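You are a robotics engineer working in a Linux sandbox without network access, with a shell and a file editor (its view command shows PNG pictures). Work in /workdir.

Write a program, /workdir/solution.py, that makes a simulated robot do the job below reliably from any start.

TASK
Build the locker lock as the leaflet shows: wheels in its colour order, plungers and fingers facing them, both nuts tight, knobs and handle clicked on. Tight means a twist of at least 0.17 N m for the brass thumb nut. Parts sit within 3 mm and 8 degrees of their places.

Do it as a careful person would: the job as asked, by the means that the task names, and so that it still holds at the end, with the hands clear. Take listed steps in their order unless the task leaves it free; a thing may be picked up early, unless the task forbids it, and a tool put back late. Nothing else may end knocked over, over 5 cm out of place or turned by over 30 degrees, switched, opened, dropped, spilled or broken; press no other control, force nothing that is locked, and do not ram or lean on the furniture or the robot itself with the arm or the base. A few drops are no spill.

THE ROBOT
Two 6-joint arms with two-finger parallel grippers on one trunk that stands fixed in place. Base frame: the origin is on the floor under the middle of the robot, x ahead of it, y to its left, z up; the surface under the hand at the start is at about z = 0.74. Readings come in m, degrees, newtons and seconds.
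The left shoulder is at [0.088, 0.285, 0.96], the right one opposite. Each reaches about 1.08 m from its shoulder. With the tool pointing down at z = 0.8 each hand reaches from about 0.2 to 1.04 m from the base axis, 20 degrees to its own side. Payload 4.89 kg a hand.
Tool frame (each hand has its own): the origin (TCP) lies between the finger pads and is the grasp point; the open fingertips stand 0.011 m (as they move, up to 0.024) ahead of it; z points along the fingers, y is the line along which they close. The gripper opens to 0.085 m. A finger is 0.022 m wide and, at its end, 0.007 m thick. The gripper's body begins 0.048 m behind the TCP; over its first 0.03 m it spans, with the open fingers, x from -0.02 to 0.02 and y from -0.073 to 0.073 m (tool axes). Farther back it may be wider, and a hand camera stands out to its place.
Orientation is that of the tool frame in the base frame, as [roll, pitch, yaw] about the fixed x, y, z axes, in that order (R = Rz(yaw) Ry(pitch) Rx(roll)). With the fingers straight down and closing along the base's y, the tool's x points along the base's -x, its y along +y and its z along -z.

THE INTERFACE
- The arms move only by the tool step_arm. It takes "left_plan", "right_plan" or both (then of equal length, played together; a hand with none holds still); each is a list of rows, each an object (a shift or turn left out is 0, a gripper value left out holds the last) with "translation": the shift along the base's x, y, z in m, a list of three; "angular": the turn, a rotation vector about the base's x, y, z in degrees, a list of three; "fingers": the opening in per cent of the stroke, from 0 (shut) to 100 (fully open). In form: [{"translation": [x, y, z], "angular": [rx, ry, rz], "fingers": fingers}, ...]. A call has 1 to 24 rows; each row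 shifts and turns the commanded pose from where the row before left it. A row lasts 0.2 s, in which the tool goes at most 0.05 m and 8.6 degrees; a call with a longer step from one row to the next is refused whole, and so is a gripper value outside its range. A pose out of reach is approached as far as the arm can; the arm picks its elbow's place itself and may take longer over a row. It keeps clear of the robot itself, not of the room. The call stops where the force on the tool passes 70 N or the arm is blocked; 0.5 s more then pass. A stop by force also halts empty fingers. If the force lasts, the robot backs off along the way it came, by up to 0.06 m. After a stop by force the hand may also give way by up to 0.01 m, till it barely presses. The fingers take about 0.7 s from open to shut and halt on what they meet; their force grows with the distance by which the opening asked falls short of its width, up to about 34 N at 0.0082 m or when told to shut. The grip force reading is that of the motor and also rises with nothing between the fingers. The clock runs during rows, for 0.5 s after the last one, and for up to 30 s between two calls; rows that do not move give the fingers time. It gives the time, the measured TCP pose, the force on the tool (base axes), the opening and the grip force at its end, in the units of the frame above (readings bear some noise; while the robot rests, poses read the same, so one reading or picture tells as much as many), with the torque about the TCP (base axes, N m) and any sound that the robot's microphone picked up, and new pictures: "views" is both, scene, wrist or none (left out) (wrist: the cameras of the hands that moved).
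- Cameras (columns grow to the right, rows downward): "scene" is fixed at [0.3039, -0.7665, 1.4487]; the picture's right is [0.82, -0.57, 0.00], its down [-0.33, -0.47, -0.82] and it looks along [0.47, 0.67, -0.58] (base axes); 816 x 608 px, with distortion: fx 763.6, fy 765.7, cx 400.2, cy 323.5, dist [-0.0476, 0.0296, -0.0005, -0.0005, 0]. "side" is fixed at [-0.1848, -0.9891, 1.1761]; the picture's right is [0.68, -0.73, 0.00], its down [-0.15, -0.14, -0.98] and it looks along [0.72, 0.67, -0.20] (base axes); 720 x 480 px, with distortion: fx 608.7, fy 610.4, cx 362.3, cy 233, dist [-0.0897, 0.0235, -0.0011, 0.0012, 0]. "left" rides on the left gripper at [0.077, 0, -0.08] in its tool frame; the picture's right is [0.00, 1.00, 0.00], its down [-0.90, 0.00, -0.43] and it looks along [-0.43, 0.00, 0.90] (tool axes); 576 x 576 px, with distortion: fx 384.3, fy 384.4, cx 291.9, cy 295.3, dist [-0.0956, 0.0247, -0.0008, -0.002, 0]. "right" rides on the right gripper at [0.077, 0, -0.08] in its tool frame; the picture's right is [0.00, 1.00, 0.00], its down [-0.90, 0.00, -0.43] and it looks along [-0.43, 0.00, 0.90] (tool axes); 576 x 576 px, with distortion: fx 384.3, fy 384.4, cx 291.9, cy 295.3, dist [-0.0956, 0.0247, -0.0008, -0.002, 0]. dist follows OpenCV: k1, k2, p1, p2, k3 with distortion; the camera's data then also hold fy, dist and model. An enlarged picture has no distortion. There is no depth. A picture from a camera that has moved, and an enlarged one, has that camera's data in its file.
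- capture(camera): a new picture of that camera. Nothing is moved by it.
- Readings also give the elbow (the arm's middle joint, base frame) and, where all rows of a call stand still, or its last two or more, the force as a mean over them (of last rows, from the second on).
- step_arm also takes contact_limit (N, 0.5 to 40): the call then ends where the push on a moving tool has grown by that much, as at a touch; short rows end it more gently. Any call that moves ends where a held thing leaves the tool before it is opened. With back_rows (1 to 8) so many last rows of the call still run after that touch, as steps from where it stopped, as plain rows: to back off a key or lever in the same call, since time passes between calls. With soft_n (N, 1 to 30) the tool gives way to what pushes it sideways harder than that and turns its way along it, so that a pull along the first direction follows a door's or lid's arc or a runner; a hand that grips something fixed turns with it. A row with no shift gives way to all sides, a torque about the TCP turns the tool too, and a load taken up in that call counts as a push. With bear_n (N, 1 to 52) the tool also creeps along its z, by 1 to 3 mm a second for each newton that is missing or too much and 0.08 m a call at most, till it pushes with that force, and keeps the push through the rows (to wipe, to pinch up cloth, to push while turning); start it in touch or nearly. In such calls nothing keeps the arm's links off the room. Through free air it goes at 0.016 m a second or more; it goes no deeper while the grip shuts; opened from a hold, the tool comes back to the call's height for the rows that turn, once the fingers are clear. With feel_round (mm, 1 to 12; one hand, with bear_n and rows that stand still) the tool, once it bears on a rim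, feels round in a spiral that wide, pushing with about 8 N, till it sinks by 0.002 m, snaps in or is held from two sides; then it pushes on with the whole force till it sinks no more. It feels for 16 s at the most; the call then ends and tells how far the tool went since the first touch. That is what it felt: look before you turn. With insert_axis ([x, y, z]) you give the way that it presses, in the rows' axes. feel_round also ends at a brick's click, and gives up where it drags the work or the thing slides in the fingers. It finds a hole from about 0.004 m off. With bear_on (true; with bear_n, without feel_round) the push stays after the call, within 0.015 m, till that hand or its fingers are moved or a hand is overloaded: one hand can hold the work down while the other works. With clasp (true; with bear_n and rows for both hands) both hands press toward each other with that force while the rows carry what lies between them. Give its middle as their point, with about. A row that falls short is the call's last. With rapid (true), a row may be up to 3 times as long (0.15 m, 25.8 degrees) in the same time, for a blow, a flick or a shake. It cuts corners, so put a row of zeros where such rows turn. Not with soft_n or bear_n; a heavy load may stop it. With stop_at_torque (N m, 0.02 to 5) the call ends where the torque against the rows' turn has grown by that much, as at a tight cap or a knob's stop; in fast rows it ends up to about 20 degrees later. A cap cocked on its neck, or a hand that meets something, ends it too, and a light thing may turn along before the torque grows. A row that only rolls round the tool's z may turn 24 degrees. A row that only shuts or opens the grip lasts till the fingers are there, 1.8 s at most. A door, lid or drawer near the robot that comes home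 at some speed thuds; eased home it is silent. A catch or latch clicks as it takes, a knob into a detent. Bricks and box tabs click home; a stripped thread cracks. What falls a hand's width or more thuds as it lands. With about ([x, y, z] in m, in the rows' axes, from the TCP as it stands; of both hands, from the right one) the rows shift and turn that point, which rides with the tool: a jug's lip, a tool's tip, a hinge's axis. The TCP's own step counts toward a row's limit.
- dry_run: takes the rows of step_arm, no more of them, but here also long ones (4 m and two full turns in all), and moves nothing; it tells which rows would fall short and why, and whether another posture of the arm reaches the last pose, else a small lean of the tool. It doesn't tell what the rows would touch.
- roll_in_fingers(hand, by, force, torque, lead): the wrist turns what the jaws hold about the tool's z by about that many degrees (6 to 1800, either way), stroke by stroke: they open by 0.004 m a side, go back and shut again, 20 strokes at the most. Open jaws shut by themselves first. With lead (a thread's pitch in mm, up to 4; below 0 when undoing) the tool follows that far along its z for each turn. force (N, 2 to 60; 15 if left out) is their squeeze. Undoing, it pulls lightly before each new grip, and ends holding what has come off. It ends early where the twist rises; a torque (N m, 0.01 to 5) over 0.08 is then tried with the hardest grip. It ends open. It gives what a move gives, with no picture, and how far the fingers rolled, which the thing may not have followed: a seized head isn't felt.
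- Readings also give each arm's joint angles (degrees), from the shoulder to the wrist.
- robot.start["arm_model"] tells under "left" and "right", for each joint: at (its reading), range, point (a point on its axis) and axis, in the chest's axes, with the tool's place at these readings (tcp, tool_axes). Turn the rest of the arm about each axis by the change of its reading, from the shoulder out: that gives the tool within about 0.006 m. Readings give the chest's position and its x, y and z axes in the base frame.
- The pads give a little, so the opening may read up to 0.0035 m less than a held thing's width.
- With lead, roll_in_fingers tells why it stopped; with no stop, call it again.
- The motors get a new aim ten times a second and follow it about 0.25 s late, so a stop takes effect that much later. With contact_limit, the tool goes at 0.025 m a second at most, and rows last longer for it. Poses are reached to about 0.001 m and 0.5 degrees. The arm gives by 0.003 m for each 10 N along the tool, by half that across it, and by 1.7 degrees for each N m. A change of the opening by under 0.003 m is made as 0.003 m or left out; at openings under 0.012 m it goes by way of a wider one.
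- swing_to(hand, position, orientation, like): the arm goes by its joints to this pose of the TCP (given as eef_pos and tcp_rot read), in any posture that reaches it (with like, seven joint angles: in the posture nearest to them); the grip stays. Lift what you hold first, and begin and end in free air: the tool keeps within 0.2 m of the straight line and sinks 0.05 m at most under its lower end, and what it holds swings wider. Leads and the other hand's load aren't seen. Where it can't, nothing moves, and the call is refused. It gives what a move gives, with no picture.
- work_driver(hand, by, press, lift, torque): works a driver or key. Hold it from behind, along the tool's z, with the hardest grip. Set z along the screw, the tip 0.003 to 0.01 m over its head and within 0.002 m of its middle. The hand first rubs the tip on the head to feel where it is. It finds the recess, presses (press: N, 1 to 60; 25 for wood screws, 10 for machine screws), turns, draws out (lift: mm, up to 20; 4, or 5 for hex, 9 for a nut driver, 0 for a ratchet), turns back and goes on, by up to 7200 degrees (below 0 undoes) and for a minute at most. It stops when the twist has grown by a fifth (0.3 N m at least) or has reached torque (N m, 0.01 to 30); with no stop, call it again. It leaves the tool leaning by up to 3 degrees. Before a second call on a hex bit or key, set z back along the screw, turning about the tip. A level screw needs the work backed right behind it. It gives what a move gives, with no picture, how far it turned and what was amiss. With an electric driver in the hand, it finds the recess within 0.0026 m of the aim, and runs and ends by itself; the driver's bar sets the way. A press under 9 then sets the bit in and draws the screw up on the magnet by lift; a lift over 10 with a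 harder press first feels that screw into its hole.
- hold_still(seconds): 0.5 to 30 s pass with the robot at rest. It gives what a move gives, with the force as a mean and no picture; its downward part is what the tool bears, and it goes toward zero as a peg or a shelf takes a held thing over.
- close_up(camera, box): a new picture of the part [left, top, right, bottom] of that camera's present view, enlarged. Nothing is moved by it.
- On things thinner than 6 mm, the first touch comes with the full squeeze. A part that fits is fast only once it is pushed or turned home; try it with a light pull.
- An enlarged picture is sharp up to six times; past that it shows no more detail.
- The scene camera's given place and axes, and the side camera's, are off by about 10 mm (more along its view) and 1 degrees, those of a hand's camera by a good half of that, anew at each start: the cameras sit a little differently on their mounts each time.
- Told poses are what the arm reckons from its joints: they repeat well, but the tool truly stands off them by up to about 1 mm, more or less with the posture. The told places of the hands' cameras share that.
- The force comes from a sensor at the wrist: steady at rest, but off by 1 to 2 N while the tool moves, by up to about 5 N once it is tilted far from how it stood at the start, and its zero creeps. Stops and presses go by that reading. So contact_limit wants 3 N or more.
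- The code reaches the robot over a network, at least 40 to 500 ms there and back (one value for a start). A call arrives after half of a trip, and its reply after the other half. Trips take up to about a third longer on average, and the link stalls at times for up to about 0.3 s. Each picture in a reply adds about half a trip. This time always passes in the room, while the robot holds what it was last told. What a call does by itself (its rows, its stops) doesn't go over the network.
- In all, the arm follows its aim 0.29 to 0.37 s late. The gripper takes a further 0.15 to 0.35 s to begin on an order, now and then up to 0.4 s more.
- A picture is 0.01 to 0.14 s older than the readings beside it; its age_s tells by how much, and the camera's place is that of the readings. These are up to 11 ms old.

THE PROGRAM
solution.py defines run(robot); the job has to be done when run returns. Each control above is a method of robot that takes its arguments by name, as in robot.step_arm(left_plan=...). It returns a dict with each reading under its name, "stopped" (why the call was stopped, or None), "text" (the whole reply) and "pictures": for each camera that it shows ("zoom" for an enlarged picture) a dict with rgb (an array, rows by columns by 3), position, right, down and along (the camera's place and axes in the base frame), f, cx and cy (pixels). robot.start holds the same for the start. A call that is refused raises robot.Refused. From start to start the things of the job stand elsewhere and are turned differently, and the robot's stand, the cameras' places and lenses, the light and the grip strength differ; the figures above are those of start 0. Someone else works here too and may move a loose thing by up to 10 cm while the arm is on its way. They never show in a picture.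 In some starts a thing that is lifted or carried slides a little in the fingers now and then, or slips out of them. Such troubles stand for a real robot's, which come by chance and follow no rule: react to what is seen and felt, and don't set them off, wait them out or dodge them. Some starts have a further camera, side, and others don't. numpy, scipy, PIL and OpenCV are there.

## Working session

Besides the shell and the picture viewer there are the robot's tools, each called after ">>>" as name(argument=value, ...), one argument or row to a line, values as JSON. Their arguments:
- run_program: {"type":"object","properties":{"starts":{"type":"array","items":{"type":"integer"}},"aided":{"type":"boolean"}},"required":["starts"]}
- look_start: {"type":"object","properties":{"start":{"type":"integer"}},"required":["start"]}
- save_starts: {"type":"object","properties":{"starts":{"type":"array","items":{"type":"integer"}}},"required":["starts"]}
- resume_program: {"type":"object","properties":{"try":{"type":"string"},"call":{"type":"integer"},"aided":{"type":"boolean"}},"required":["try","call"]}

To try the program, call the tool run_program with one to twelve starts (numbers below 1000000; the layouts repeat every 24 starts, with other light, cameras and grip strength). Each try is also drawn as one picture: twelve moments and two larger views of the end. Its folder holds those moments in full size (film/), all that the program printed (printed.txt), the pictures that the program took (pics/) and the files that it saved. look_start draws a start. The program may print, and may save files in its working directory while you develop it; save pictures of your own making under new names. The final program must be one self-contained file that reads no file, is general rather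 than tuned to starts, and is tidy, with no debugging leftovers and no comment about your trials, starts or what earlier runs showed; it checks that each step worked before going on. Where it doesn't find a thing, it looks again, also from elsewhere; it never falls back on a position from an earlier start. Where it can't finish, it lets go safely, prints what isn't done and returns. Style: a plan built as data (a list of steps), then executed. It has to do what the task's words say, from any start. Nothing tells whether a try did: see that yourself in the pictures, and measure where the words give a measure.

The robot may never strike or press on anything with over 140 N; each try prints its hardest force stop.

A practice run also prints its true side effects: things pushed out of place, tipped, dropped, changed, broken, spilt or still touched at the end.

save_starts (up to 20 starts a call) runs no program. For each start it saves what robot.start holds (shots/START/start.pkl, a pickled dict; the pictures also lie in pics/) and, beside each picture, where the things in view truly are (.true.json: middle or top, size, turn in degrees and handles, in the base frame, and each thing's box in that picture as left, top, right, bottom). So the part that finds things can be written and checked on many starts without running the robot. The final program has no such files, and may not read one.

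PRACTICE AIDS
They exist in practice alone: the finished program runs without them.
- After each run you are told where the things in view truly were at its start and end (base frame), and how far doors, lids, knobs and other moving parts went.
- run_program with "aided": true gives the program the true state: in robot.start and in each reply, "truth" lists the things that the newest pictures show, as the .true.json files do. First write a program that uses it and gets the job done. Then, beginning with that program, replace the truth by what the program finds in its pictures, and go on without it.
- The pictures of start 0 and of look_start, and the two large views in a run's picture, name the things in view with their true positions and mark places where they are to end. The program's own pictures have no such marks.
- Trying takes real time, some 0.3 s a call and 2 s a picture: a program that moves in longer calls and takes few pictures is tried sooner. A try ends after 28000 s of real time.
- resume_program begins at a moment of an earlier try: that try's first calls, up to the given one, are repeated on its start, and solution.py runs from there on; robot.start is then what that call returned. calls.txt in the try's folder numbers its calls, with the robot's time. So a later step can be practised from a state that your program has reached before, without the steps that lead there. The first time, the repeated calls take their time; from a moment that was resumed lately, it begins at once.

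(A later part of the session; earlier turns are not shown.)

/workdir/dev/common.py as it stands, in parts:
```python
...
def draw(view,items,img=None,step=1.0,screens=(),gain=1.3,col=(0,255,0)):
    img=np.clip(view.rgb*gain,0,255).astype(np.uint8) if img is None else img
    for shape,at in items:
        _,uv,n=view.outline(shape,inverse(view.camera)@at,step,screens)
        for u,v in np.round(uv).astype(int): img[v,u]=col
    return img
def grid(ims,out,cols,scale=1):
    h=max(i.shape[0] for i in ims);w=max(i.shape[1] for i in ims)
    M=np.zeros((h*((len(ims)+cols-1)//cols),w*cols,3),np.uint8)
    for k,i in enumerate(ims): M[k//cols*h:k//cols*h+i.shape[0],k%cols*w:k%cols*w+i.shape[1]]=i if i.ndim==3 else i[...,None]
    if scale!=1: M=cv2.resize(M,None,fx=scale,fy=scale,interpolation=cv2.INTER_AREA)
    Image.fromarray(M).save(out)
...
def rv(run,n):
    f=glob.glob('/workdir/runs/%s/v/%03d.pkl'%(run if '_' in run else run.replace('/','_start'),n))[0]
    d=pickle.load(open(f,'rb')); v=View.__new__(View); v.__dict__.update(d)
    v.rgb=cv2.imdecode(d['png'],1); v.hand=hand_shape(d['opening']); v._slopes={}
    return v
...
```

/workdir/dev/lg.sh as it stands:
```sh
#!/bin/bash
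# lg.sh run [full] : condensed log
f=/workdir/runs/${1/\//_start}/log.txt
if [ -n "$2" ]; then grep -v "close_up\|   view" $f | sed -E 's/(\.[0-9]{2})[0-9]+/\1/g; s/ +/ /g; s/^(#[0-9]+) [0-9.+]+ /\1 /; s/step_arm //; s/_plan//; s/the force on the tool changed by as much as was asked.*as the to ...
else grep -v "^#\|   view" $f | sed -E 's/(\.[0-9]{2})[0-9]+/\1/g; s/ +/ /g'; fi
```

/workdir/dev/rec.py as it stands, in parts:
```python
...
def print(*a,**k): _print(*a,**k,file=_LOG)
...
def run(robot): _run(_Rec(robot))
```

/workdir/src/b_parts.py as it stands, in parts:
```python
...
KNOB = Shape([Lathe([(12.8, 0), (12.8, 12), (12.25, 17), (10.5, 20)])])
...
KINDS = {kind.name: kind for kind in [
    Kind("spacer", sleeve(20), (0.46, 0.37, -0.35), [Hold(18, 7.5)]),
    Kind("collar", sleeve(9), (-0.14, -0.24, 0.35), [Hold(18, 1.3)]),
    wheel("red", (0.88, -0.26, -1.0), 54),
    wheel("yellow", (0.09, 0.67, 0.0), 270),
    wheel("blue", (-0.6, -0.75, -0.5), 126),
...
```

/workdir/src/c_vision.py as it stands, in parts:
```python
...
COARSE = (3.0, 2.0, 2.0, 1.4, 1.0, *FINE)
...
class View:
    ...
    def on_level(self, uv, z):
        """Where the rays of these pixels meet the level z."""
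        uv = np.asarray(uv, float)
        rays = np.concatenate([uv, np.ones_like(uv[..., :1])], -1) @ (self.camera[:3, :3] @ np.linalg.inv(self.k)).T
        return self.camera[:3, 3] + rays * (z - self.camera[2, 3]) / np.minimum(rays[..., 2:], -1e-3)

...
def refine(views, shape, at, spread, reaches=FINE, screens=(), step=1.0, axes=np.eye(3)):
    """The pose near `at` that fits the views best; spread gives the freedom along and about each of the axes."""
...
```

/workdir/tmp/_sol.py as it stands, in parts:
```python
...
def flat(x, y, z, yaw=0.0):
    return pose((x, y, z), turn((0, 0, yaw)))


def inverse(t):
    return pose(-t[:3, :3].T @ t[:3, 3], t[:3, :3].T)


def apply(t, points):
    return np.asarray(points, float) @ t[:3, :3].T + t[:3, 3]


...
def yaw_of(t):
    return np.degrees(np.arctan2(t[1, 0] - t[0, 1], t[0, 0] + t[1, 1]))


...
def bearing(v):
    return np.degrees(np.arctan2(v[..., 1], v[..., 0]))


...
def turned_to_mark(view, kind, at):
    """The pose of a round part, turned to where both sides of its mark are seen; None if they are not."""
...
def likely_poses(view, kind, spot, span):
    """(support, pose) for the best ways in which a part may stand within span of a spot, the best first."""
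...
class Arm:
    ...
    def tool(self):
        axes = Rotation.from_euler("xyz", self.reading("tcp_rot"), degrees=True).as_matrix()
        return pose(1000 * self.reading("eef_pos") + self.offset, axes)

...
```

```bash
cd /workdir && for s in 1 6; do echo "== $s"; dev/lg.sh 015/$s | awk '/^MOVE/{p=($2=="cam")} p' | grep -v "try\|patch" | cut -c1-150 | head -50; done
```

```text
== 1
MOVE cam right 0.18 seat 0.0 23.6
 confirm cam 0.85 [-0.44 0. 0. 0. 0. -0.2 ] False
 taken 13.6 0.84 [-0.17 -0.18 0. 0. 0. 0.17] False
 held 13.2 0.63 0.93 [ 0.45 -0.51 1.49 1.49 0.84 3.96]
 held 13.2 0.88 0.88 [ 0.06 -0.08 0.2 0.12 0.06 0.06]
 base [-1.19 -1.08] 0.85
 aimed [-0.1 1.11 31.83 0.13 0.19 0.28]
 lowered [0.13 0.59 1.73 0.27 0.15 0.28] [-0.7 -0.1 6.1]
 lowered [0.23 0.59 1.73 0.27 0.15 0.18] [-0.6 0. 6.3]
 lowered [0.23 0.59 1.73 0.27 0.15 0.18] [-0.3 -0.3 6.3]
 felt [-0.02 0.19 1.73 0.48 -0.31 -1.11]
 lowered [ 0.11 0.36 1.73 0.22 0.01 -0.02] [0.6 0.3 4.5]
 held 13.2 0.90 0.90 [0.02 0.02 0.25 0.54 0.26 0.61]
 base [-0.22 -0.25] 0.85
 aimed [-0.1 0.17 32.04 0.13 -0.03 -0.02]
 lowered [-0.03 0.33 1.83 0.22 0.01 -0.02] [-0.3 0.2 6.1]
 lowered [-0.03 0.33 1.83 0.22 0.01 -0.02] [-0.2 -0.1 6.3]
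 lowered [-0.03 0.33 1.83 0.22 0.01 -0.02] [0. 0. 6.2]
 felt [ 0.6 1.03 1.55 -0.22 0.24 -0.53]
 lowered [ 0.78 0.58 1.74 0.31 -0.17 -0.11] [0.4 0.2 6.5]
 held 13.2 0.89 0.90 [-0.02 0.09 0.15 0.59 0.29 0.69]
 base [-0.09 0.06] 0.86
 aimed [ 0.12 0.06 31.34 0.17 -0.12 0.08]
 lowered [ 0.68 0.51 6.35 0.26 -0.52 -0. ] [0.1 0. 0.9]
 lowered [ 0.65 0.5 6.07 -0.06 -0.79 -0.1 ] [-0.4 -0.3 1.9]
 lowered [ 0.82 0.63 5.67 0.29 -1.06 -0.18] [0.1 0. 1.4]
 felt [ 0.83 0.76 4.82 0.64 -2.45 -0.03]
 lowered [ 0.64 0.3 5.29 -0.06 -1.24 -0.08] [-2.1 0.5 10.7]
 held 12.8 0.50 0.77 [ 0.65 -0.3 -0.74 -0.13 0.84 3.39]
 held 12.8 0.75 0.75 [ 0.04 0.01 0.09 -0.09 -0.24 -0. ]
 aimed [ 0.14 0.32 21.77 0.23 -0.32 0.08]
 lowered [ 0.32 0.33 0.77 -0.06 0.02 0.08] [0.5 0. 3.8]
 left [ 0.81 0.22 0. 0. 0. -0.37] 0.87
 mark False
SETBACK the cam does not go down to its place
MOVE cam right 0.18 seat 0.0 23.6
 confirm cam 0.86 [1.05 0.26 0. 0. 0. 0.05] False
 taken 13.6 0.82 [-0.1 -0.17 0. 0. 0. -0.04] False
 held 13.6 0.89 0.92 [ 0.47 -0.67 1.74 1.34 0.78 -0.73]
 base [-0.17 -0.12] 0.82
 aimed [ 0.51 -0.92 32.48 -0.32 0.12 0.13]
 lowered [-0.05 1.04 6.18 -0.08 -0.09 0.13] [1.2 0.3 1.2]
 lowered [ 0.23 1.14 5.78 0.07 -0.35 0.13] [0.7 0.5 0.8]
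 lowered [ 0.37 0.98 5.19 0.27 -0.7 0.03] [0.2 0.3 1.5]
 felt [ 0.81 1.25 3.73 0.54 -2.39 -0.36]
 lowered [-0.41 -0.34 5.09 0.18 -0.75 -0.17] [-0.1 -0.1 1.6]
 held 13.2 0.50 0.92 [0.26 0.16 1.92 2.69 0.84 5.71]
 held 13.2 0.89 0.90 [-0.04 0.04 -0.2 -0.01 -0.01 -0.01]
 base [ 0.07 -0.23] 0.85
 aimed [-0.17 0.14 32.16 0. -0.11 0.24]
== 6
MOVE cam right 1.67 seat 8.53e-07 23.6
 confirm cam 0.82 [-0.57 -0.53 0. 0. 0. 0.43] False
 taken 13.6 0.89 [ 0.39 -0.14 0. 0. 0. -0.08] False
 held 13.2 0.58 0.90 [-0.13 -0.24 1.83 1.71 0.46 -5.45]
 held 13.2 0.88 0.88 [ 0.02 -0.12 0.26 0.15 0.06 0.03]
 base [-0.35 0.51] 0.86
 aimed [-0.04 0.7 31.6 0.02 -0.18 -0.13]
 lowered [ 0.25 -1.95 7.71 -0.36 -0. -0.24] [-0.8 -2.9 -0.7]
 lowered [ 0.27 -1.81 3. -0.29 -0.19 0.17] [ 0.3 -0.9 -0.6]
 lowered [ 0.27 -1.81 2.4 -0.29 -0.19 0.17] [ 0.8 -1.1 0.1]
 lowered [ 0.27 -1.71 2.4 -0.29 -0.19 0.17] [-0.3 -4.5 5.5]
 felt [-0.36 -2.03 2.19 0.29 -0.61 0.29]
 lowered [ 0.41 -1.53 2.1 -0.01 -0.09 0.27] [-1.9 -2.9 5. ]
 held 12.8 0.88 0.88 [-0.1 0.25 0.36 1.59 0.58 -0.93]
 base [0.05 0.09] 0.86
 aimed [ 0.38 -0.25 31.4 0.05 0.04 -0.23]
 lowered [-0.14 -1.49 1.9 -0.01 -0.09 -0.23] [-0.5 -4.7 4.2]
 lowered [-0.14 -1.49 1.9 -0.01 -0.09 -0.23] [-0.2 -4.7 4.3]
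 lowered [-0.14 -1.49 1.9 -0.01 -0.09 -0.23] [-0.4 -4.4 4.5]
 felt [-0.38 -1.86 2.09 0.52 -0.64 0.39]
 lowered [-0.25 -1.43 1.9 -0.07 -0.22 0.07] [ 0.8 -2.8 5. ]
 held 12.8 0.87 0.87 [-0.11 0.32 0.25 1.53 0.57 -1.37]
 base [0.01 0.08] 0.86
 aimed [-0.38 -0.43 32. 0.03 -0.18 0.07]
 lowered [-0.06 -1.49 1.8 -0.07 -0.22 0.07] [ 0.2 -3.8 5.1]
 lowered [-0.06 -1.49 1.8 -0.07 -0.22 0.07] [-0.1 -3.5 5.2]
 lowered [-0.06 -1.49 1.8 -0.07 -0.22 0.07] [ 0. -3.5 5.1]
 felt [-0.44 -2.04 1.89 0.48 -0.54 0.69]
 lowered [ 0.09 -1.4 1.8 -0.09 -0.44 0.28] [ 1.6 -3.4 5.1]
 held 12.8 0.75 0.78 [ 1.46 -3.56 -5.49 1.15 0.76 -1.09]
 aimed [-0.41 -0.45 22.6 -0.04 -0.05 -0.06]
 lowered [ 0.33 0.1 1.8 -0.12 -0.11 -0.06] [-1.1 -0.3 4.5]
 lowered [ 0.43 0.1 1.8 -0.12 -0.11 -0.06] [-1.1 -0.3 4.7]
 lowered [ 0.43 0.1 1.8 -0.12 -0.11 -0.06] [-0.9 -0.2 4.7]
 lowered [ 0.43 0.1 1.8 -0.12 -0.11 -0.06] [-1.1 0. 4.9]
 held 12.8 0.75 0.80 [ 1.77 -3.89 -6.95 2.29 1.34 -1.36]
 aimed [-0.01 -0.05 22.2 -0.04 -0.05 -0.06]
 lowered [ 0.49 0.05 2. -0.04 -0.05 -0.06] [0.2 0.2 0.9]
 lowered [ 0.49 0.15 1.9 -0.04 -0.05 -0.06] [0.5 0. 1.8]
 lowered [ 0.48 0.16 1.9 -0.18 -0.02 -0.06] [-1.2 -0.2 7.5]
 lowered [ 0.63 0.2 1.9 -0.12 -0.11 -0.06] [-1.2 -0.6 7.6]
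 held 12.8 0.74 0.80 [ 1.78 -3.91 -7.15 2.44 1.45 -1.27]
 aimed [ 0.19 0.15 21.7 -0.04 -0.05 -0.06]
 lowered [ 0.43 0.3 1.8 -0.12 -0.11 -0.06] [-1.2 -0.8 5.9]
 lowered [ 0.53 0.3 1.8 -0.12 -0.11 -0.06] [-1.2 -0.4 6.1]
 lowered [ 0.53 0.3 1.8 -0.12 -0.11 -0.06] [-0.8 -0.5 6. ]
 lowered [ 0.53 0.3 1.8 -0.12 -0.11 -0.06] [-0.8 -0.3 6. ]
 examine cam [626.67 -51.59 750. ] (array([648.89, -48.87, 740.98]), np.float64(0.29))
SETBACK the cam does not go down to its place
MOVE cam right 1.67 seat 8.53e-07 23.6
```

```bash
cd /workdir && export OMP_NUM_THREADS=1 && cat > dev/idx.py <<'E'
import pickle,glob,os,numpy as np
def index(run):
    d='/workdir/runs/'+run.replace('/','_start'); f=d+'/idx.pkl'
    if not os.path.exists(f):
        out=[]
        for p in sorted(glob.glob(d+'/v/*.pkl')):
            v=pickle.load(open(p,'rb')); v.pop('png'); out.append(v)
        pickle.dump(out,open(f,'wb'))
    return pickle.load(open(f,'rb'))
E
cat > tmp/t1.py <<'E'
import sys; sys.path.insert(0,'dev')
from common import *
from idx import index
v=[v for v in index('015/1') if v['by']=='take'][0]
print(type(v['truth']), str(v['truth'])[:900])
E
python3 tmp/t1.py
```

```text
<class 'list'> [{'name': 'white collar', 'centre': [0.679, 0.37, 0.744], 'size': [0.018, 0.018, 0.009], 'yaw': 116.0, 'tilt': 0, 'foot_top_z': [0.74, 0.749]}, {'name': 'red code wheel', 'centre': [0.873, 0.439, 0.755], 'size': [0.038, 0.038, 0.03], 'yaw': 135.0, 'tilt': 0, 'foot_top_z': [0.74, 0.77]}, {'name': 'green click spring', 'centre': [0.949, 0.121, 0.749], 'size': [0.016, 0.021, 0.018], 'yaw': 95.0, 'tilt': 0, 'foot_top_z': [0.74, 0.758]}, {'name': 'white collar', 'centre': [0.734, 0.17, 0.744], 'size': [0.018, 0.018, 0.009], 'yaw': -53.0, 'tilt': 0, 'foot_top_z': [0.74, 0.749]}, {'name': 'yellow code wheel',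 'centre': [0.843, 0.318, 0.755], 'size': [0.038, 0.038, 0.03], 'yaw': -159.0, 'tilt': 0, 'foot_top_z': [0.74, 0.77]}, {'name': 'green click spring', 'centre': [0.947, 0.227, 0.749], 'size': [0.016, 0.021, 0.018], 'yaw': 42.0, 'tilt': 0, 'foot_top_z': [0.74, 0.758]}, {'name': 'white collar'
```

```bash
cd /workdir && export OMP_NUM_THREADS=1 && cat > tmp/t1.py <<'E'
import sys; sys.path.insert(0,'dev')
from common import *
from idx import index
import collections
R=collections.defaultdict(list)
for s in range(12):
    seq=None
    for v in index('015/%d'%s):
        if v['by'] in('confirm','take','has_slid','inspect') and v['truth']:
            t=min(v['truth'],key=lambda t:np.linalg.norm(1000*np.array(t['centre'])-apply(v['tool'],(0,0,25 if v['by'] in('take','has_slid') else 90))))
            n=t['name'].split()[-1]
            if n in('wheel','cam','knob'):
                rel=(bearing(v['tool'][:3,1])-t['yaw'])%180
                if v['by']=='confirm': seq=[s]; R[n].append(seq)
                if seq: seq.append('%s%.0f%s'%(v['by'][0],rel,'/%.1f'%v['opening'] if v['by'][0] in 'th' else ''))
for n in R:
    print(n)
    for q in sorted(R[n],key=lambda q:float(q[1][1:])): print(' ',*q[:9])
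E
python3 tmp/t1.py
```

```text
wheel
  10 c2 t1/14.1 h1/14.1 i1
  7 c14 t15/13.7 h16/13.7 i16
  7 c14 t14/13.7 h14/13.7 i15
  9 c16 t17/13.1 h17/13.1 i18
  2 c17 t19/13.2 h19/13.2 i19
  5 c17 t20/13.3 h20/13.3 i20
  5 c30 t30/13.7 h30/13.7 i27
  7 c30 t29/13.7 h29/13.3 i28
  11 c30 t30/13.7 h29/13.7 i29
  2 c31 t30/13.7 h30/13.7 i30
  0 c44 t45/14.1 h45/14.1 i45
  4 c45 t45/14.0 h45/14.0 i43
  6 c45 t45/14.0 h45/14.0 i45
  5 c46 t46/14.0 h46/14.0 i46
  1 c60 t62/13.2 h62/13.2 i62
  9 c60 t60/13.6 h60/13.6 i60
  4 c61 t60/13.7 h60/13.7 i60
  7 c75 t75/13.7
  11 c90 t91/14.0 h91/14.0 i92
  0 c91 t89/14.1 h89/14.1 i89
  10 c106
  1 c119 t118/13.2 h116/13.2 i116
  6 c119 t118/13.2 h118/13.2 i117
  0 c121 t119/13.7 h118/13.3 i119
  4 c121 t119/13.7 h119/13.2 i117
  7 c133 t133/14.1 h133/14.1 i133
  9 c149 t149/13.6 h149/13.6 i150
  10 c149 t150/13.7 h150/13.7 i150
  2 c150 t150/13.7 h150/13.7 i152
  6 c150 t151/13.6 h151/13.6 i153
  0 c164 t165/13.7 h164/13.7 i164
  1 c164 t165/13.6 h165/13.6 i165
  10 c165 t164/13.3 h163/13.3 i164
  2 c166 t166/13.7 h165/13.7 i166
  11 c166 t166/13.7 h166/13.7 i166
  10 c179 t0/14.1
cam
  9 c15 t15/13.6 h15/13.6 h20/13.1 h20/13.1 h21/13.1 h21/13.1 h21/12.9
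  9 c30 t30/13.6 h26/13.1 h26/13.1 h25/13.1 h24/12.9 h23/12.9 h24/12.9
  9 c30 t24/13.1 h24/13.1 h25/13.1 h25/13.1 h24/13.1 h24/12.9 h24/12.9
  9 c31 t29/13.6 h30/13.6 h25/13.1 h26/13.1 h25/13.1 h24/13.1 h24/13.1
  9 c31 t30/13.6 h26/13.1 h26/13.1 h25/13.1 h25/13.1 h24/13.1 h25/13.1
  10 c46 t47/14.1 h47/14.1 h48/14.1 h49/14.1 h49/14.1 h54/13.7 i54
  10 c60 t67/12.9
  10 c68 t68/12.9 h69/12.9 h69/12.9 i69
  4 c90 t90/14.0 h91/14.0 i91
  11 c90 t89/14.0
  11 c91 t91/14.0 h91/14.0 i91
  2 c105 t105/13.7 h105/13.7 h113/12.7 h113/12.7 i114
  6 c105 t105/13.6 h110/13.2 h110/13.2 h111/12.8 h111/12.8 h111/12.8 h111/12.8
  6 c105 t111/13.2 h111/13.2 h111/12.8 h112/12.8 h112/12.8 i112
  1 c120 t121/13.6 h120/13.6 h114/13.2 h114/13.2 h114/13.2 h114/12.8 h114/12.8
  1 c120 t121/13.6 h120/13.6 i120
  7 c120 t113/12.9 h113/12.9 h113/12.9 i113
  1 c121 t121/13.6 h116/13.2 h115/13.2 h115/13.2 h115/13.2 h114/12.8 h113/12.8
  0 c135 t135/14.1 h135/14.1
  9 c135 t135/14.0 h135/14.0 i135
  5 c149 t156/13.3
  10 c150 t150/13.7 h154/13.3 h154/13.3 h155/13.3 h156/13.3 h156/12.9 i156
knob
  7 c11 t11/24.1
  7 c11 t11/24.1
  7 c13 t15/25.2 h15/25.2
  11 c20 t19/12.0 h1/12.0 h30/25.5
  1 c27 t30/25.6 h30/25.6
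  4 c30 t29/25.5 h30/25.5
  10 c33 t30/25.5 h30/25.5 h72/25.9
  6 c41 t43/12.0 h179/12.0 h44/25.6
  2 c45 t45/25.6 h45/25.6 h127/25.2
  7 c46 t46/25.5 h46/25.5
  1 c47 t45/25.6
  11 c50 t50/22.7
  1 c53 t53/23.6 h1/12.0
  4 c67 t69/12.0 h180/12.0
  10 c69 t69/23.7
  10 c69 t69/22.9 h1/11.8
  7 c70 t71/25.5 h152/25.5
  1 c75 t75/23.6
  11 c80 t80/23.5
  6 c90 t89/25.2 h89/25.2
  4 c99 t101/25.5 h27/25.5
  7 c106 t106/23.7
  4 c107 t105/26.0 h105/26.0
  4 c108 t108/23.5 i93
  6 c109 t109/22.8
  7 c118 t118/11.8 h179/11.8
  2 c119 t120/12.0 h1/12.0
  1 c121 t121/25.2 h121/25.2
  2 c126 t126/23.6
  2 c135 t134/25.6 h134/25.6
  10 c135 t136/25.5 h135/25.5
  2 c141 t141/23.2 h111/23.2 i111
  6 c147 t150/25.6 h150/25.6
  1 c173 t174/25.2 h14/25.2
  4 c173 t173/23.2
  11 c178 t180/26.0 h180/26.0
  11 c179 t179/26.0 h179/26.0
```

```bash
cd /workdir && export OMP_NUM_THREADS=1 && cat > dev/yawtrace.py <<'E'
import sys; sys.path.insert(0,'/workdir/dev')
import numpy as np,re
from idx import index
run=sys.argv[1]
for s in sys.argv[2].split(','):
    step={};cur=''
    for l in open('/workdir/runs/%s_start%s/log.txt'%(run,s)):
        if l.startswith('MOVE'): cur=l.split()[1]
        m=re.match(r'   view (\d+)',l)
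        if m: step[int(m[1])]=cur
    last={};out={}
    for v in index(run+'/'+s):
        for t in v['truth'] or []:
            c=t['centre']
            if ('wheel' in t['name'] and abs(c[2]-.786)<.0015 or 'knob' in t['name'] and abs(c[2]-.80)<.003 or 'cam' in t['name'] and abs(c[2]-.782)<.0015) and .84<c[0]<.88:
                k=t['name'][:3]+('%.2f'%(c[1]+.003) if 'knob' in t['name'] else '')
                if k not in last or abs(t['yaw']-last[k])>1.5:
                    out.setdefault(k,[]).append('%s/%s%d:%d'%(step[v['number']],v['by'][:2],v['number'],t['yaw']+90)); last[k]=t['yaw']
    print('==',s)
    for k in out: print('  ',k,*out[k])
E
python3 dev/yawtrace.py 015 0,1,2,4,5,6,7,9,10,11
```

```text
== 0
   red red/in76:0
   yel yellow/in81:1
   blu blue/in90:1
== 1
   red red/in71:-2
   yel yellow/in76:0
   blu blue/in81:4
   ste cam/ha118:228 cam/in142:0
   bla0.13 knob/co171:-1
== 2
   red red/in80:-1
   yel yellow/in85:0
   blu blue/in94:-4
   ste cam/in118:0
   bla0.13 knob/co154:2
   bla0.07 knob/co157:-2
== 4
   red red/in70:0
   yel yellow/in75:2
   blu blue/in80:3
   ste cam/in101:0
   bla0.13 knob/co146:0
== 5
   red red/in71:-1
   yel yellow/in76:3
   blu blue/in81:-5
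== 6
   red red/in73:0 knob/co159:-4
   yel yellow/in78:-3 knob/co162:10
   blu blue/in83:3
   ste cam/in127:0
   bla0.07 knob/co162:2
== 7
   red red/in73:2 knob/co174:-3
   yel yellow/in85:0 knob/co177:-2
   blu blue/in94:0
   ste cam/in124:1
   bla0.08 knob/co174:-9
== 9
   red red/in80:0
   yel yellow/in85:0
   blu blue/in90:-2
   ste cam/in216:0
== 10
   red red/in81:0
   yel yellow/in93:-1
   blu blue/in98:1
   ste cam/in158:0
   bla0.13 knob/co194:4
   bla0.07 knob/co197:-2
== 11
   red red/in77:-1 knob/co154:2
   yel yellow/in82:-2
   blu blue/in87:1
   ste cam/in119:-1
   bla0.17 knob/co157:1
```

```bash
cd /workdir && dev/lg.sh 015/6 f | awk '/^MOVE/{p=($2=="knob"); n+=p} p&&n==2' | cut -c1-210 | head -30; for s in 1 2 4 6 7 10 11; do echo == $s;  dev/lg.sh 015/$s | awk '/^MOVE/{p=($2=="knob"||$2=="handle")} p' | grep "MOVE\|lowered\|pressed" | tr '\n' ' ' | sed 's/MOVE/\n/g' ; echo; done
```

```text
MOVE knob left 0.10 click 0.0 35.6
#486 {left: 14} t=1259.5 [625.6 -187.3 831.1] [-179.7 0.0 -137.8] F[-0.8 1.0 -0.1] M[-0.12 -0.11 -0.01] w36.0/0.0 
 confirm knob 0.82 [ 0.07 0.47 0. 0. 0. -1. ] True
#488 {left: 16 contact_limit: 6} t=1263.8 [625.3 -186.9 766.1] [179.8 -0.2 -139.3] F[-1.3 0.4 -0.1] M[-0.04 -0.2 0.0] w36.0/0.1 
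#489 {left: 1} t=1265.1 [625.3 -186.9 766.2] [179.8 -0.2 -139.3] F[-1.2 0.0 0.1] M[0.02 -0.2 0.01] w25.2/29.9 
 taken 25.2 0.80 [-0.02 0.02 0. 0. 0. -2. ] True
#491 {left: 3 contact_limit: 15} t=1267.0 [625.3 -187.1 780.8] [179.7 -0.2 -139.3] F[-1.6 0.8 -0.3] M[-0.1 -0.22 -0.01] w25.2/29.4 
#492 {left: 24} t=1273.2 [850.4 68.0 838.0] [180.0 -0.4 92.1] F[-1.7 0.7 -0.2] M[-0.1 -0.24 -0.01] w25.2/29.5 
#493 {left: 2} t=1274.4 [850.3 68.0 838.1] [180.0 -0.4 91.6] F[-1.8 0.3 -0.2] M[-0.04 -0.25 -0.02] w25.2/30.1 
 held 25.2 0.77 0.78 [ 0.02 -0.05 0.15 -0.75 -0.02 -0. ]
#495 {left: 4 contact_limit: 7} t=1276.8 [850.9 67.3 829.6] [180.0 -0.4 91.6] F[-1.1 0.7 -0.3] M[-0.08 -0.17 0.0] w25.2/29.5 
 aimed [ 0.49 0.27 13.18 0.19 0.18 -0.14]
#496 {left: 7 contact_limit: 7} t=1278.5 [851.0 66.9 827.2] [180.0 -0.4 91.6] F[-0.9 0.8 0.8] M[-0.09 -0.1 0.01] w25.2/29.2 stopped in row 5 (left hand): touch
 lowered [ 0.59 -0.13 10.78 0.19 0.18 -0.14] [-0.9 0.8 0.8]
#497 {left: 6 contact_limit: np.int64(7)} t=1280.0 [850.3 66.8 827.0] [179.6 0.0 91.9] F[-1.1 0.8 1.3] M[-0.11 -0.18 0.02] w25.2/29.1 stopped in row 4 (left hand): touch
 lowered [ 0.09 -0.41 10.58 -0.2 -0.23 0.16] [-1.1 0.8 1.3]
#498 {left: 6 contact_limit: np.int64(10)} t=1281.7 [851.0 66.8 826.5] [179.8 0.1 91.9] F[-0.7 1.0 1.2] M[-0.12 -0.07 0.01] w25.2/29.7 stopped in row 5 (left hand): touch
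 lowered [ 0.7 -0.46 10.09 -0.31 -0.03 0.16] [-0.7 1. 1.2]
#499 {left: 2 bear_n: 8 feel_round: 3 insert_axis: [0 0 -1]} t=1287.2 [850.1 65.1 817.2] [179.6 -1.1 91.9] F[-1.3 1.0 1.4] M[-0.08 -0.2 -0.01] w25.2/29.7 the left tool went since the first touch: [-0.00 -0.00 -
 felt [-0.13 -1.6 0.76 0.9 -0.2 0.16]
#500 {left: 2 contact_limit: np.int64(13)} t=1288.4 [850.1 65.4 817.2] [179.6 0.0 91.9] F[-1.1 1.2 1.8] M[-0.09 -0.2 0.01] w25.2/30.2 
 lowered [ 0.02 -0.21 0.78 -0.2 -0.23 0.16] [-1.1 1.2 1.8]
#501 {left: 13 contact_limit: 24} t=1291.1 [850.3 64.8 812.4] [179.5 0.1 91.9] F[-1.8 1.4 3.4] M[-0.05 -0.19 -0.01] w25.2/29.8 heard: snap | stopped in row 10 (left hand): touch
 pressed snap -4.01 [-1.8 1.4 3.4]
#502 {left: 1} t=1292.1 [850.3 64.8 812.4] [179.5 0.1 91.9] F[-1.4 1.5 3.0] M[-0.08 -0.15 0.0] w25.2/30.0 
#503 {left: 1} t=1293.9 [850.6 65.8 811.5] [179.5 0.1 91.9] F[-1.0 1.2 0.1] M[-0.17 -0.13 0.02] w32.0/0.0 
#504 {left: 6} t=1295.9 [850.2 65.6 876.4] [179.5 0.1 91.9] F[-1.2 0.4 -0.5] M[-0.05 -0.19 -0.02] w32.0/0.1 
== 1

 handle right 0.00 click 0.0 20.6  lowered [-0.13 0.51 1.07 0.07 -0. 0.2 ] [0.9 0.8 2. ]  pressed snap -0.32 [0.1 0.9 4.1] 
 knob left 0.01 click 0.0 35.6  lowered [-0.07 -0.09 1.48 -0.2 -0.03 0.1 ] [0.8 0.2 1.7]  pressed snap -0.81 [0.6 0.2 2.3] 
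 knob right 0.78 click 6.00 35.6  lowered [0.44 0.7 9.86 0.08 0.07 0.17] [0.4 0.6 0.8]  lowered [-0.05 -0.06 1.16 -0.02 0.04 -0.34] [2.5 2.9 2.1]  pressed snap 0.08 [3.2 2.8 1. ] 
 knob right 0.00 click 0.0 35.6 
 knob right 0.00 click 0.0 35.6  lowered [ 0.47 0.02 10.88 -0.18 -0.11 0.05] [0.3 0.1 2.2]  lowered [ 0.26 -0.08 10.78 0.27 -0.09 0.05] [0.7 0.7 2.7]  lowered [ 0.56 0.32 10.78 0.27 -0.09 0.15] [0.2 0.3 2.4]  lowered [ 0.08 -0.06 0.98 -0.23 -0.03 0.15] [0.8 0.2 2.8]  pressed snap -0.92 [0.4 0. 2.7] 
== 2

 handle right 0.01 click 0.0 20.6  lowered [ 0.01 0.19 0.53 0.09 -0.17 -0.19] [-0.5 0.1 1.1]  pressed snap -0.67 [-0.5 0.4 2.4] 
 knob left 0.00 click 0.0 35.6  lowered [ 0.03 -0.24 9.63 -0. 0.18 -0.01] [ 0.5 -0.1 -0.4]  lowered [ 0.27 0.63 1.43 -0.07 0.11 -0.01] [ 0.7 -0.7 1.9]  pressed snap -0.17 [ 0.5 -0.7 3.9] 
 knob left 0.05 click 0.0 35.6  lowered [ 0.66 -0.32 9.94 -0.18 -0.09 0.02] [0.3 0.3 1.1]  lowered [-0.2 0.14 1.05 0.38 0.05 0.02] [ 0.6 -0.3 2.1]  pressed snap -0.25 [-0.2 0.1 3.4] 
 knob right 0.09 click 0.0 35.6  lowered [ 0.73 0.47 11.05 -0.27 0.2 0.27] [-1.1 0.3 2.6]  lowered [ 0.25 0.23 11.05 0.28 -0.27 0.27] [-0.5 0.7 2.6]  lowered [ 0.34 0.17 10.95 0.14 -0.24 -0.23] [-0.8 0.5 2.6]  lowered [ 0.1 -0. 0.95 -0.08 -0.27 -0.33] [-0.4 -0.3 4. ]  pressed snap -1.05 [-0.9 -0.5 4.5] 
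== 4

 handle right 0.01 click 0.0 20.6  lowered [ 0.24 -0.44 1.3 -0.04 0.3 0.01] [-0.7 -0.5 2.2]  pressed snap -1.50 [-1.5 -0.6 3.2] 
 knob right 3.12 click 11.99 35.6  lowered [ 0.12 -0.06 11.01 -0.26 0.02 -0.21] [-1.1 -0.1 1.8]  lowered [ 0.2 -0.1 10.93 -0.17 -0.16 -0.01] [-1.3 -0.3 1.8]  lowered [ 0.15 0.09 1.42 0.23 0.14 -0. ] [ 0.1 -0.6 2.9]  pressed snap -3.62 [-0.2 0.1 4.1] 
 knob right 0.64 click 6.0 35.6  lowered [ 0.52 -0.61 10.23 -0.14 0.19 0.04] [-0.7 -0.4 1.2]  lowered [ 0.35 -0.25 10.03 -0.22 -0.09 -0.09] [-0.6 -0.5 1.1]  lowered [ 0.68 -0.21 1.34 0.5 -0.15 -0.02] [-0.6 -0.3 2.5]  pressed snap -3.06 [-0.2 0. 3.9] 
 knob right 0.14 click 8.53e-07 35.6  lowered [-0.06 0.5 10.85 0.16 0.11 -0.21] [-0.8 -0.2 1.9]  lowered [ 0.09 0.37 10.75 0.09 -0.01 0.09] [-0.9 -0.2 2.5]  lowered [ 0.3 0.03 10.45 -0.01 -0.03 0.09] [-0.5 -0.4 0.4]  lowered [-0.16 0.15 1.35 -0.11 -0.06 0.29] [-0.4 0.7 3.2]  pressed snap -2.15 [-1.1 0.2 4.2] 
== 6

 handle right 0.01 click 0.0 20.6  lowered [-0.68 -0.08 10.77 0.06 -0.02 0.24] [ 0.9 -0.1 2.5]  lowered [-0.78 0.02 10.77 0.06 -0.02 0.24] [ 1.7 -0.6 1.9]  lowered [ 0.61 -0.5 0.77 -0.24 -0.02 -0.26] [ 0.9 -1.7 3.2]  pressed snap -0.93 [-0.6 -1.5 4.1] 
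 knob left 0.08 click 0.0 35.6  lowered [ 0.94 0.03 10.55 -0.01 0.08 -0.02] [-1.2 1. 1.1]  lowered [ 0.11 -0.18 1.25 -0.01 -0.07 -0.02] [-1.6 1.1 2.5]  pressed snap -3.74 [-1.3 1. 3.5] 
 knob left 0.10 click 0.0 35.6  lowered [ 0.59 -0.13 10.78 0.19 0.18 -0.14] [-0.9 0.8 0.8]  lowered [ 0.09 -0.41 10.58 -0.2 -0.23 0.16] [-1.1 0.8 1.3]  lowered [ 0.7 -0.46 10.09 -0.31 -0.03 0.16] [-0.7 1. 1.2]  lowered [ 0.02 -0.21 0.78 -0.2 -0.23 0.16] [-1.1 1.2 1.8]  pressed snap -4.01 [-1.8 1.4 3.4] 
 knob right 0.01 click 0.0 35.6  lowered [ 0.38 -0.28 10.49 -0.25 0.09 -0.37] [1.3 0.1 1.1]  lowered [ 0.28 -0.49 9.79 -0.04 -0.14 0.03] [0.6 0. 0.6]  lowered [ 0.03 -0.3 1.3 0.16 0.2 -0.07] [ 2.4 -2.6 1.3]  pressed snap -3.39 [ 1.6 -1.7 3.8] 
== 7

 handle right 0.05 click 0.0 20.6 
 handle right 0.77 click 0.0 20.6  lowered [ 0.14 -0.65 1.39 0.03 -0.05 -0.07] [-0.3 -0.5 3.6]  pressed snap -0.20 [ 0.1 -0.3 4.4] 
 knob left 0.04 click 0.0 35.6  lowered [-0.11 0.24 1.06 0.18 -0.03 -0.17] [-0.3 -0.2 3.3]  pressed snap -4.24 [-0.3 -0.6 4.8] 
 knob right 0.12 click 0.0 35.6  lowered [ 0.23 -0.28 9.83 0.14 -0.19 -0.15] [-1.1 -0.3 1.8]  lowered [ 0.22 0.02 1.13 -0.3 0.04 0.35] [ 0.2 -0.8 3.8]  pressed snap -3.06 [-0.4 -0.3 4.2] 
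 knob right 6.78e-09 click 8.53e-07 35.6  lowered [ 0.2 0.02 1.18 -0.17 -0.11 -0.14] [ 0.2 -0.1 3.8]  pressed snap -3.31 [0.9 0. 5.1] 
== 10

 handle right 0.02 click 0.0 20.6  lowered [ 0.23 -0.04 0.52 -0.18 -0.09 -0.12] [-0.3 0. 0.3]  pressed snap -0.58 [-0.6 -0.1 3.8] 
 knob left 0.00 click 0.0 35.6  lowered [-0.02 -0.67 0.92 -0.02 0.07 0.13] [-1.2 0.4 2.3]  pressed snap -0.88 [-2. 0.4 4. ] 
 knob right 1.25 click 6.0 35.6  lowered [ 0.06 0.86 9.75 0.03 -0.14 -0.09] [0.4 0.1 0.3]  lowered [ 0.14 -0.2 1.35 0.12 -0.1 -0.08] [ 0. -0.2 2.4]  pressed snap -0.35 [-0.2 -0.3 4. ] 
 knob right 0.02 click 0.0 35.6  lowered [ 0.18 0.46 10.9 -0.04 0.1 0.34] [-0.4 -0.6 1.6]  lowered [ 0.01 0.15 10.4 0.15 0.05 0.44] [-0.1 0.2 0.3]  lowered [ 0.28 0.67 9.2 -0. -0.12 -0.06] [0. 0.2 0.4]  lowered [-0.1 -0.38 1.1 0.09 -0.14 -0.06] [-0.4 1.3 1.5]  pressed snap -0.49 [-0.4 2.4 3.2] 
== 11

 handle right 1.16 click 0.0 20.6  lowered [-0.14 -0.11 1.06 -0.09 -0.02 0.22] [0. 0.7 1.6]  pressed snap -0.84 [-0.9 0.6 0.6] 
 knob left 0.00 click 0.0 35.6  lowered [ 0.12 -0.11 1.09 -0.08 -0.01 0.15] [-0.3 0. 2. ]  pressed snap -5.51 [0.2 0. 4.5] 
 knob left 1.41 click 11.99 35.6  lowered [ 0.25 -0.07 1.3 -0.2 -0.21 -0.11] [ 0. -0.2 2.4]  pressed snap -5.00 [-0.5 0. 3.5] 
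 knob right 2.08 click 11.99 35.6  lowered [0.22 1.06 9.78 0.09 0.17 0.38] [ 0.5 1.1 -0.7]  lowered [ 0.67 -0.21 1.51 -0.2 -0.33 -0.18] [0.3 1.2 2.4]  pressed snap -4.64 [0.2 1.1 2.6] 
```

```bash
cd /workdir && export OMP_NUM_THREADS=1 && cat >> dev/idx.py <<'E'
import re
def steps(run):
    step={};cur=''
    for l in open('/workdir/runs/%s/log.txt'%run.replace('/','_start')):
        if l.startswith('MOVE'): cur=re.match(r'MOVE (.*?) (left|right)',l)[1]
        m=re.match(r'   view (\d+)',l)
        if m: step[int(m[1])]=cur
    return step
E
cat > tmp/t1.py <<'E'
import sys; sys.path.insert(0,'dev')
from common import *
from idx import index,steps
out=[]
for s in range(12):
    run='015/%d'%s; st=steps(run)
    for d in index(run):
        if st[d['number']]=='knob' and d['by'] in('take','has_slid'):
            v=rv(run,d['number'])
            if d['by']=='take':
                p=v.tool[:3,3]+v.tool[:3,2]*15
                at=refine([v],KNOB,flat(p[0],p[1],740),(3,3,0,0,0,0),COARSE); g=inverse(v.tool)@at
                out.append([s])
            else: at=v.tool@g
            m=turned_to_mark(v,KINDS['knob'],at)
            out[-1]+=[round((bearing(v.tool[:3,1])-yaw_of(m))%360,1),round(d['opening'],1)]
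for o in sorted(out,key=lambda o:o[1]%180): print(*o)
E
python3 tmp/t1.py
```

```text
11 360.0 26.0 360.0 26.0
1 193.9 25.2 194.9 25.2
7 194.4 25.2 195.4 25.2
4 206.0 25.5 206.0 25.5
10 207.2 25.5 207.2 25.5
4 208.8 25.5 207.8 25.5
1 208.9 25.6 209.9 25.6
11 209.0 25.5 209.0 25.5
1 222.8 25.6
2 224.0 25.6 224.0 25.6
6 224.0 25.6 225.0 25.6
7 225.2 25.5 226.2 25.5
10 253.1 25.9 253.1 25.9
6 91.7 25.2 90.7 25.2
4 282.2 26.0 283.2 26.0
2 122.2 25.2 122.2 25.2
1 122.9 25.2 122.9 25.2
2 135.8 25.6 135.8 25.6
10 138.0 25.5 138.0 25.5
6 150.9 25.6 150.9 25.6
7 150.9 25.5 150.9 25.5
11 179.0 26.0 180.0 26.0
```

```bash
cd /workdir && export OMP_NUM_THREADS=1 && cat > dev/stats.py <<'E'
# stats.py run tag : per-kind stats of the numbers on log lines
import sys,re,glob,collections,numpy as np
np.set_printoptions(precision=2,suppress=True,linewidth=200)
for tag in sys.argv[2].split(','):
    R=collections.defaultdict(list)
    for f in sorted(sum([glob.glob('/workdir/runs/%s_start*/log.txt'%r) for r in sys.argv[1].split(',')],[])):
        cur=None
        for l in open(f):
            if l.startswith('MOVE'): cur=re.match(r'MOVE (.*?) (left|right)',l)[1].split()[-1]
            if l.startswith('  '+tag+' ') and cur: R[cur].append([float(x) for x in re.findall(r'-?\d+\.\d*(?:e-\d+)?',l)])
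    print('--',tag)
    for k,v in R.items():
        n=max(map(len,v)); v=np.array([x for x in v if len(x)==n])
        if n: print('%-7s %3d'%(k,len(v)),' '.join('%5.2f[%5.2f,%5.2f]'%(np.median(c),c.min(),c.max()) for c in v.T if np.abs(c).max()>0))
E
python3 dev/stats.py 015 held,taken,base
```

```text
-- held
spacer   22 17.60[16.50,18.10]  0.89[ 0.35, 0.94]  0.89[ 0.80, 0.95]  0.10[-0.25, 0.90] -0.02[-0.20, 0.12]  0.02[-0.80, 0.69]  0.00[-0.30, 0.15] -0.34[-0.69, 0.17]
collar   31 17.50[16.30,18.10]  0.82[ 0.63, 0.90]  0.83[ 0.63, 0.91]  0.41[-0.43, 1.19] -0.12[-1.03, 0.64] -0.59[-1.90, 0.06] -0.18[-0.39, 3.02] -0.69[-1.74, 0.22]  0.00[ 0.00, 0.01]
wheel    33 13.70[13.10,14.10]  0.85[ 0.67, 0.94]  0.86[ 0.74, 0.94]  0.06[-0.42, 0.96] -0.01[-1.40, 0.68]  0.26[-2.95, 1.14] -0.02[-2.58, 2.76] -0.56[-1.21, 4.45]  0.00[-0.01, 0.01]
spring   50 16.00[15.90,20.00]  0.83[ 0.64, 0.98]  0.87[ 0.76, 0.98]  0.87[-11.20, 3.51]  0.11[-0.21, 2.63] -1.43[-10.36, 2.02]  0.00[-0.94, 7.69] -0.22[-10.06,20.26]  0.20[-1.19, 2.77]
cam      84 13.10[12.70,14.10]  0.87[ 0.49, 0.94]  0.90[ 0.74, 0.94]  0.01[-0.60,10.43] -0.04[-3.91, 1.39]  0.03[-13.83, 4.09] -0.02[-5.34, 2.69]  0.42[-15.27, 2.31]  0.13[-8.32, 5.71]
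fence    18 16.00[15.90,16.50]  0.90[ 0.00, 0.96]  0.91[ 0.81, 0.96]  0.03[-0.09, 0.36]  0.01[-11.98, 0.74] -0.05[-5.92, 0.76]  0.00[-7.39, 4.80]  0.00[-0.02, 0.04]  0.01[-0.42, 0.70]
cover     7 56.00[55.90,56.20]  0.96[ 0.87, 0.97]  0.96[ 0.90, 0.98]  0.07[-0.05, 0.24]  0.00[-0.54, 0.25]  0.38[-0.20, 0.80]  0.05[-0.28, 0.42] -1.40[-5.54, 1.15]  0.01[-0.04, 0.22]
nut      19 23.50[22.70,24.10]  0.91[ 0.83, 0.97]  0.92[ 0.88, 0.98]  0.90[ 0.33, 1.56]  0.12[-0.46, 0.71] -1.22[-1.90,-0.47]  0.04[-0.42, 0.47] -0.60[-1.77, 0.28]
handle    7 12.00[11.80,12.00]  0.81[ 0.78, 0.84]  0.85[ 0.83, 0.88]  0.21[-1.64, 7.77]  0.01[-0.14, 0.09]  0.68[ 0.09, 1.81]  0.00[-0.03, 0.07] -1.63[-11.43,10.67]  0.43[-0.97, 1.03]
knob     21 25.50[25.20,26.00]  0.80[ 0.74, 0.86]  0.81[ 0.75, 0.85]  0.36[-0.21, 0.69]  0.07[-0.58, 0.57] -0.11[-0.77, 1.14]  0.21[-1.07, 0.97] -0.65[-1.19, 0.12]  0.00[ 0.00, 0.01]
-- taken
spacer   22 17.70[16.50,18.10]  0.90[ 0.78, 0.97]  0.10[-0.40, 0.55]  0.06[-0.21, 0.21]
collar   31 17.60[16.30,18.10]  0.82[ 0.72, 0.89] -0.09[-0.60, 0.39]  0.08[-0.30, 0.32]
wheel    35 13.70[13.10,14.10]  0.89[ 0.73, 0.94] -0.02[-0.39, 0.55]  0.07[-0.60, 0.43]  0.00[-1.00, 1.00]
spring   37 16.00[15.90,20.00]  0.80[ 0.64, 0.91]  0.00[-0.61, 0.54] -0.05[-0.45, 0.61] -0.44[-2.78, 1.94]
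cam      22 13.60[12.90,14.10]  0.87[ 0.56, 0.94]  0.12[-0.23, 0.62] -0.14[-0.58, 0.31]  0.00[-3.18, 3.42]
fence     9 16.00[15.90,16.10]  0.90[ 0.83, 0.93] -0.09[-0.34, 0.29]  0.10[-0.29, 0.34]  0.04[-0.07, 0.36]
cover     7 56.00[55.90,56.00]  1.00[ 0.98, 1.00] -0.06[-0.20, 0.10]  0.11[-0.18, 0.84] -0.01[-0.14, 0.06]
nut      21 23.50[22.70,24.10]  0.91[ 0.84, 0.96]  0.14[-0.23, 0.53]  0.06[-0.36, 0.22]
handle    8 12.00[11.80,12.00]  0.77[ 0.67, 0.85] -0.07[-0.31, 0.36] -0.08[-0.58, 0.17]  0.16[-1.11, 1.38]
knob     22 25.50[25.20,26.00]  0.80[ 0.74, 0.85]  0.05[-0.39, 0.35]  0.01[-0.28, 0.32]  0.50[-3.00, 4.00]
-- base
spacer   20  0.13[-0.70, 0.68]  0.17[-0.66, 0.81]  0.82[ 0.76, 0.88]
collar   30 -0.03[-0.67, 0.43] -0.04[-0.71, 0.92]  0.86[ 0.78, 0.93]
wheel    30  0.03[-0.84, 0.70] -0.08[-0.81, 0.56]  0.87[ 0.81, 0.93]
spring   30  0.06[-0.34, 0.84]  0.00[-0.43, 0.46]  0.87[ 0.82, 0.92]
cam      42  0.04[-1.19, 0.94]  0.01[-1.08, 0.51]  0.85[ 0.81, 0.88]
fence     8 -0.04[-0.41, 0.34]  0.21[-0.53, 0.87]  0.86[ 0.80, 0.88]
```

```bash
cd /workdir && export OMP_NUM_THREADS=1 && cat > dev/held.py <<'E'
# collects take/has_slid views per kind with level-fitted grip
import sys; sys.path.insert(0,'/workdir/dev')
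from common import *
from idx import index,steps
def held(runs,kind):
    out=[]
    for run in runs:
        st=steps(run); g=None
        for d in index(run):
            if st[d['number']]!=kind: continue
            K=KINDS[kind]
            if d['by']=='confirm':
                g=None; c=d
            if d['by']=='take':
                v0=rv(run,c['number']); v=rv(run,d['number'])
                p=v.tool[:3,3]+v.tool[:3,2]*15
                ctr=v0.on_level((288,288),750)
                r=likely_poses(v0,K,(ctr[0],ctr[1],754 if kind=='cover' else 740),14)
                if r[0][0]<0.6: continue
                at=refine([v],K.shape,r[0][1],(2,2,0,0,0,3 if K.period else 0),COARSE[2:]); g=inverse(v.tool)@at
                out+=[(run,v0,r[0][1]),(run,v,at)]
            if d['by']=='has_slid' and g is not None:
                v=rv(run,d['number']); out.append((run,v,v.tool@g)); g=None
    return out
E
cat > tmp/t1.py <<'E'
import sys; sys.path.insert(0,'dev')
from held import *
ims=[]
for kind,runs,n in(('handle',['015/1','015/4'],6),('cam',['015/1','015/4'],3)):
    H=held(runs,kind)
    if kind=='cam': H=H[:3]+H[-3:]
    for run,v,at in H[:6]:
        ims.append(draw(v,[(KINDS[kind].shape,at)],step=0.3,col=(255,0,255),gain=1.5))
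grid(ims,'tmp/m1.png',3,0.8)
E
python3 tmp/t1.py
```

```text
(no output)
```

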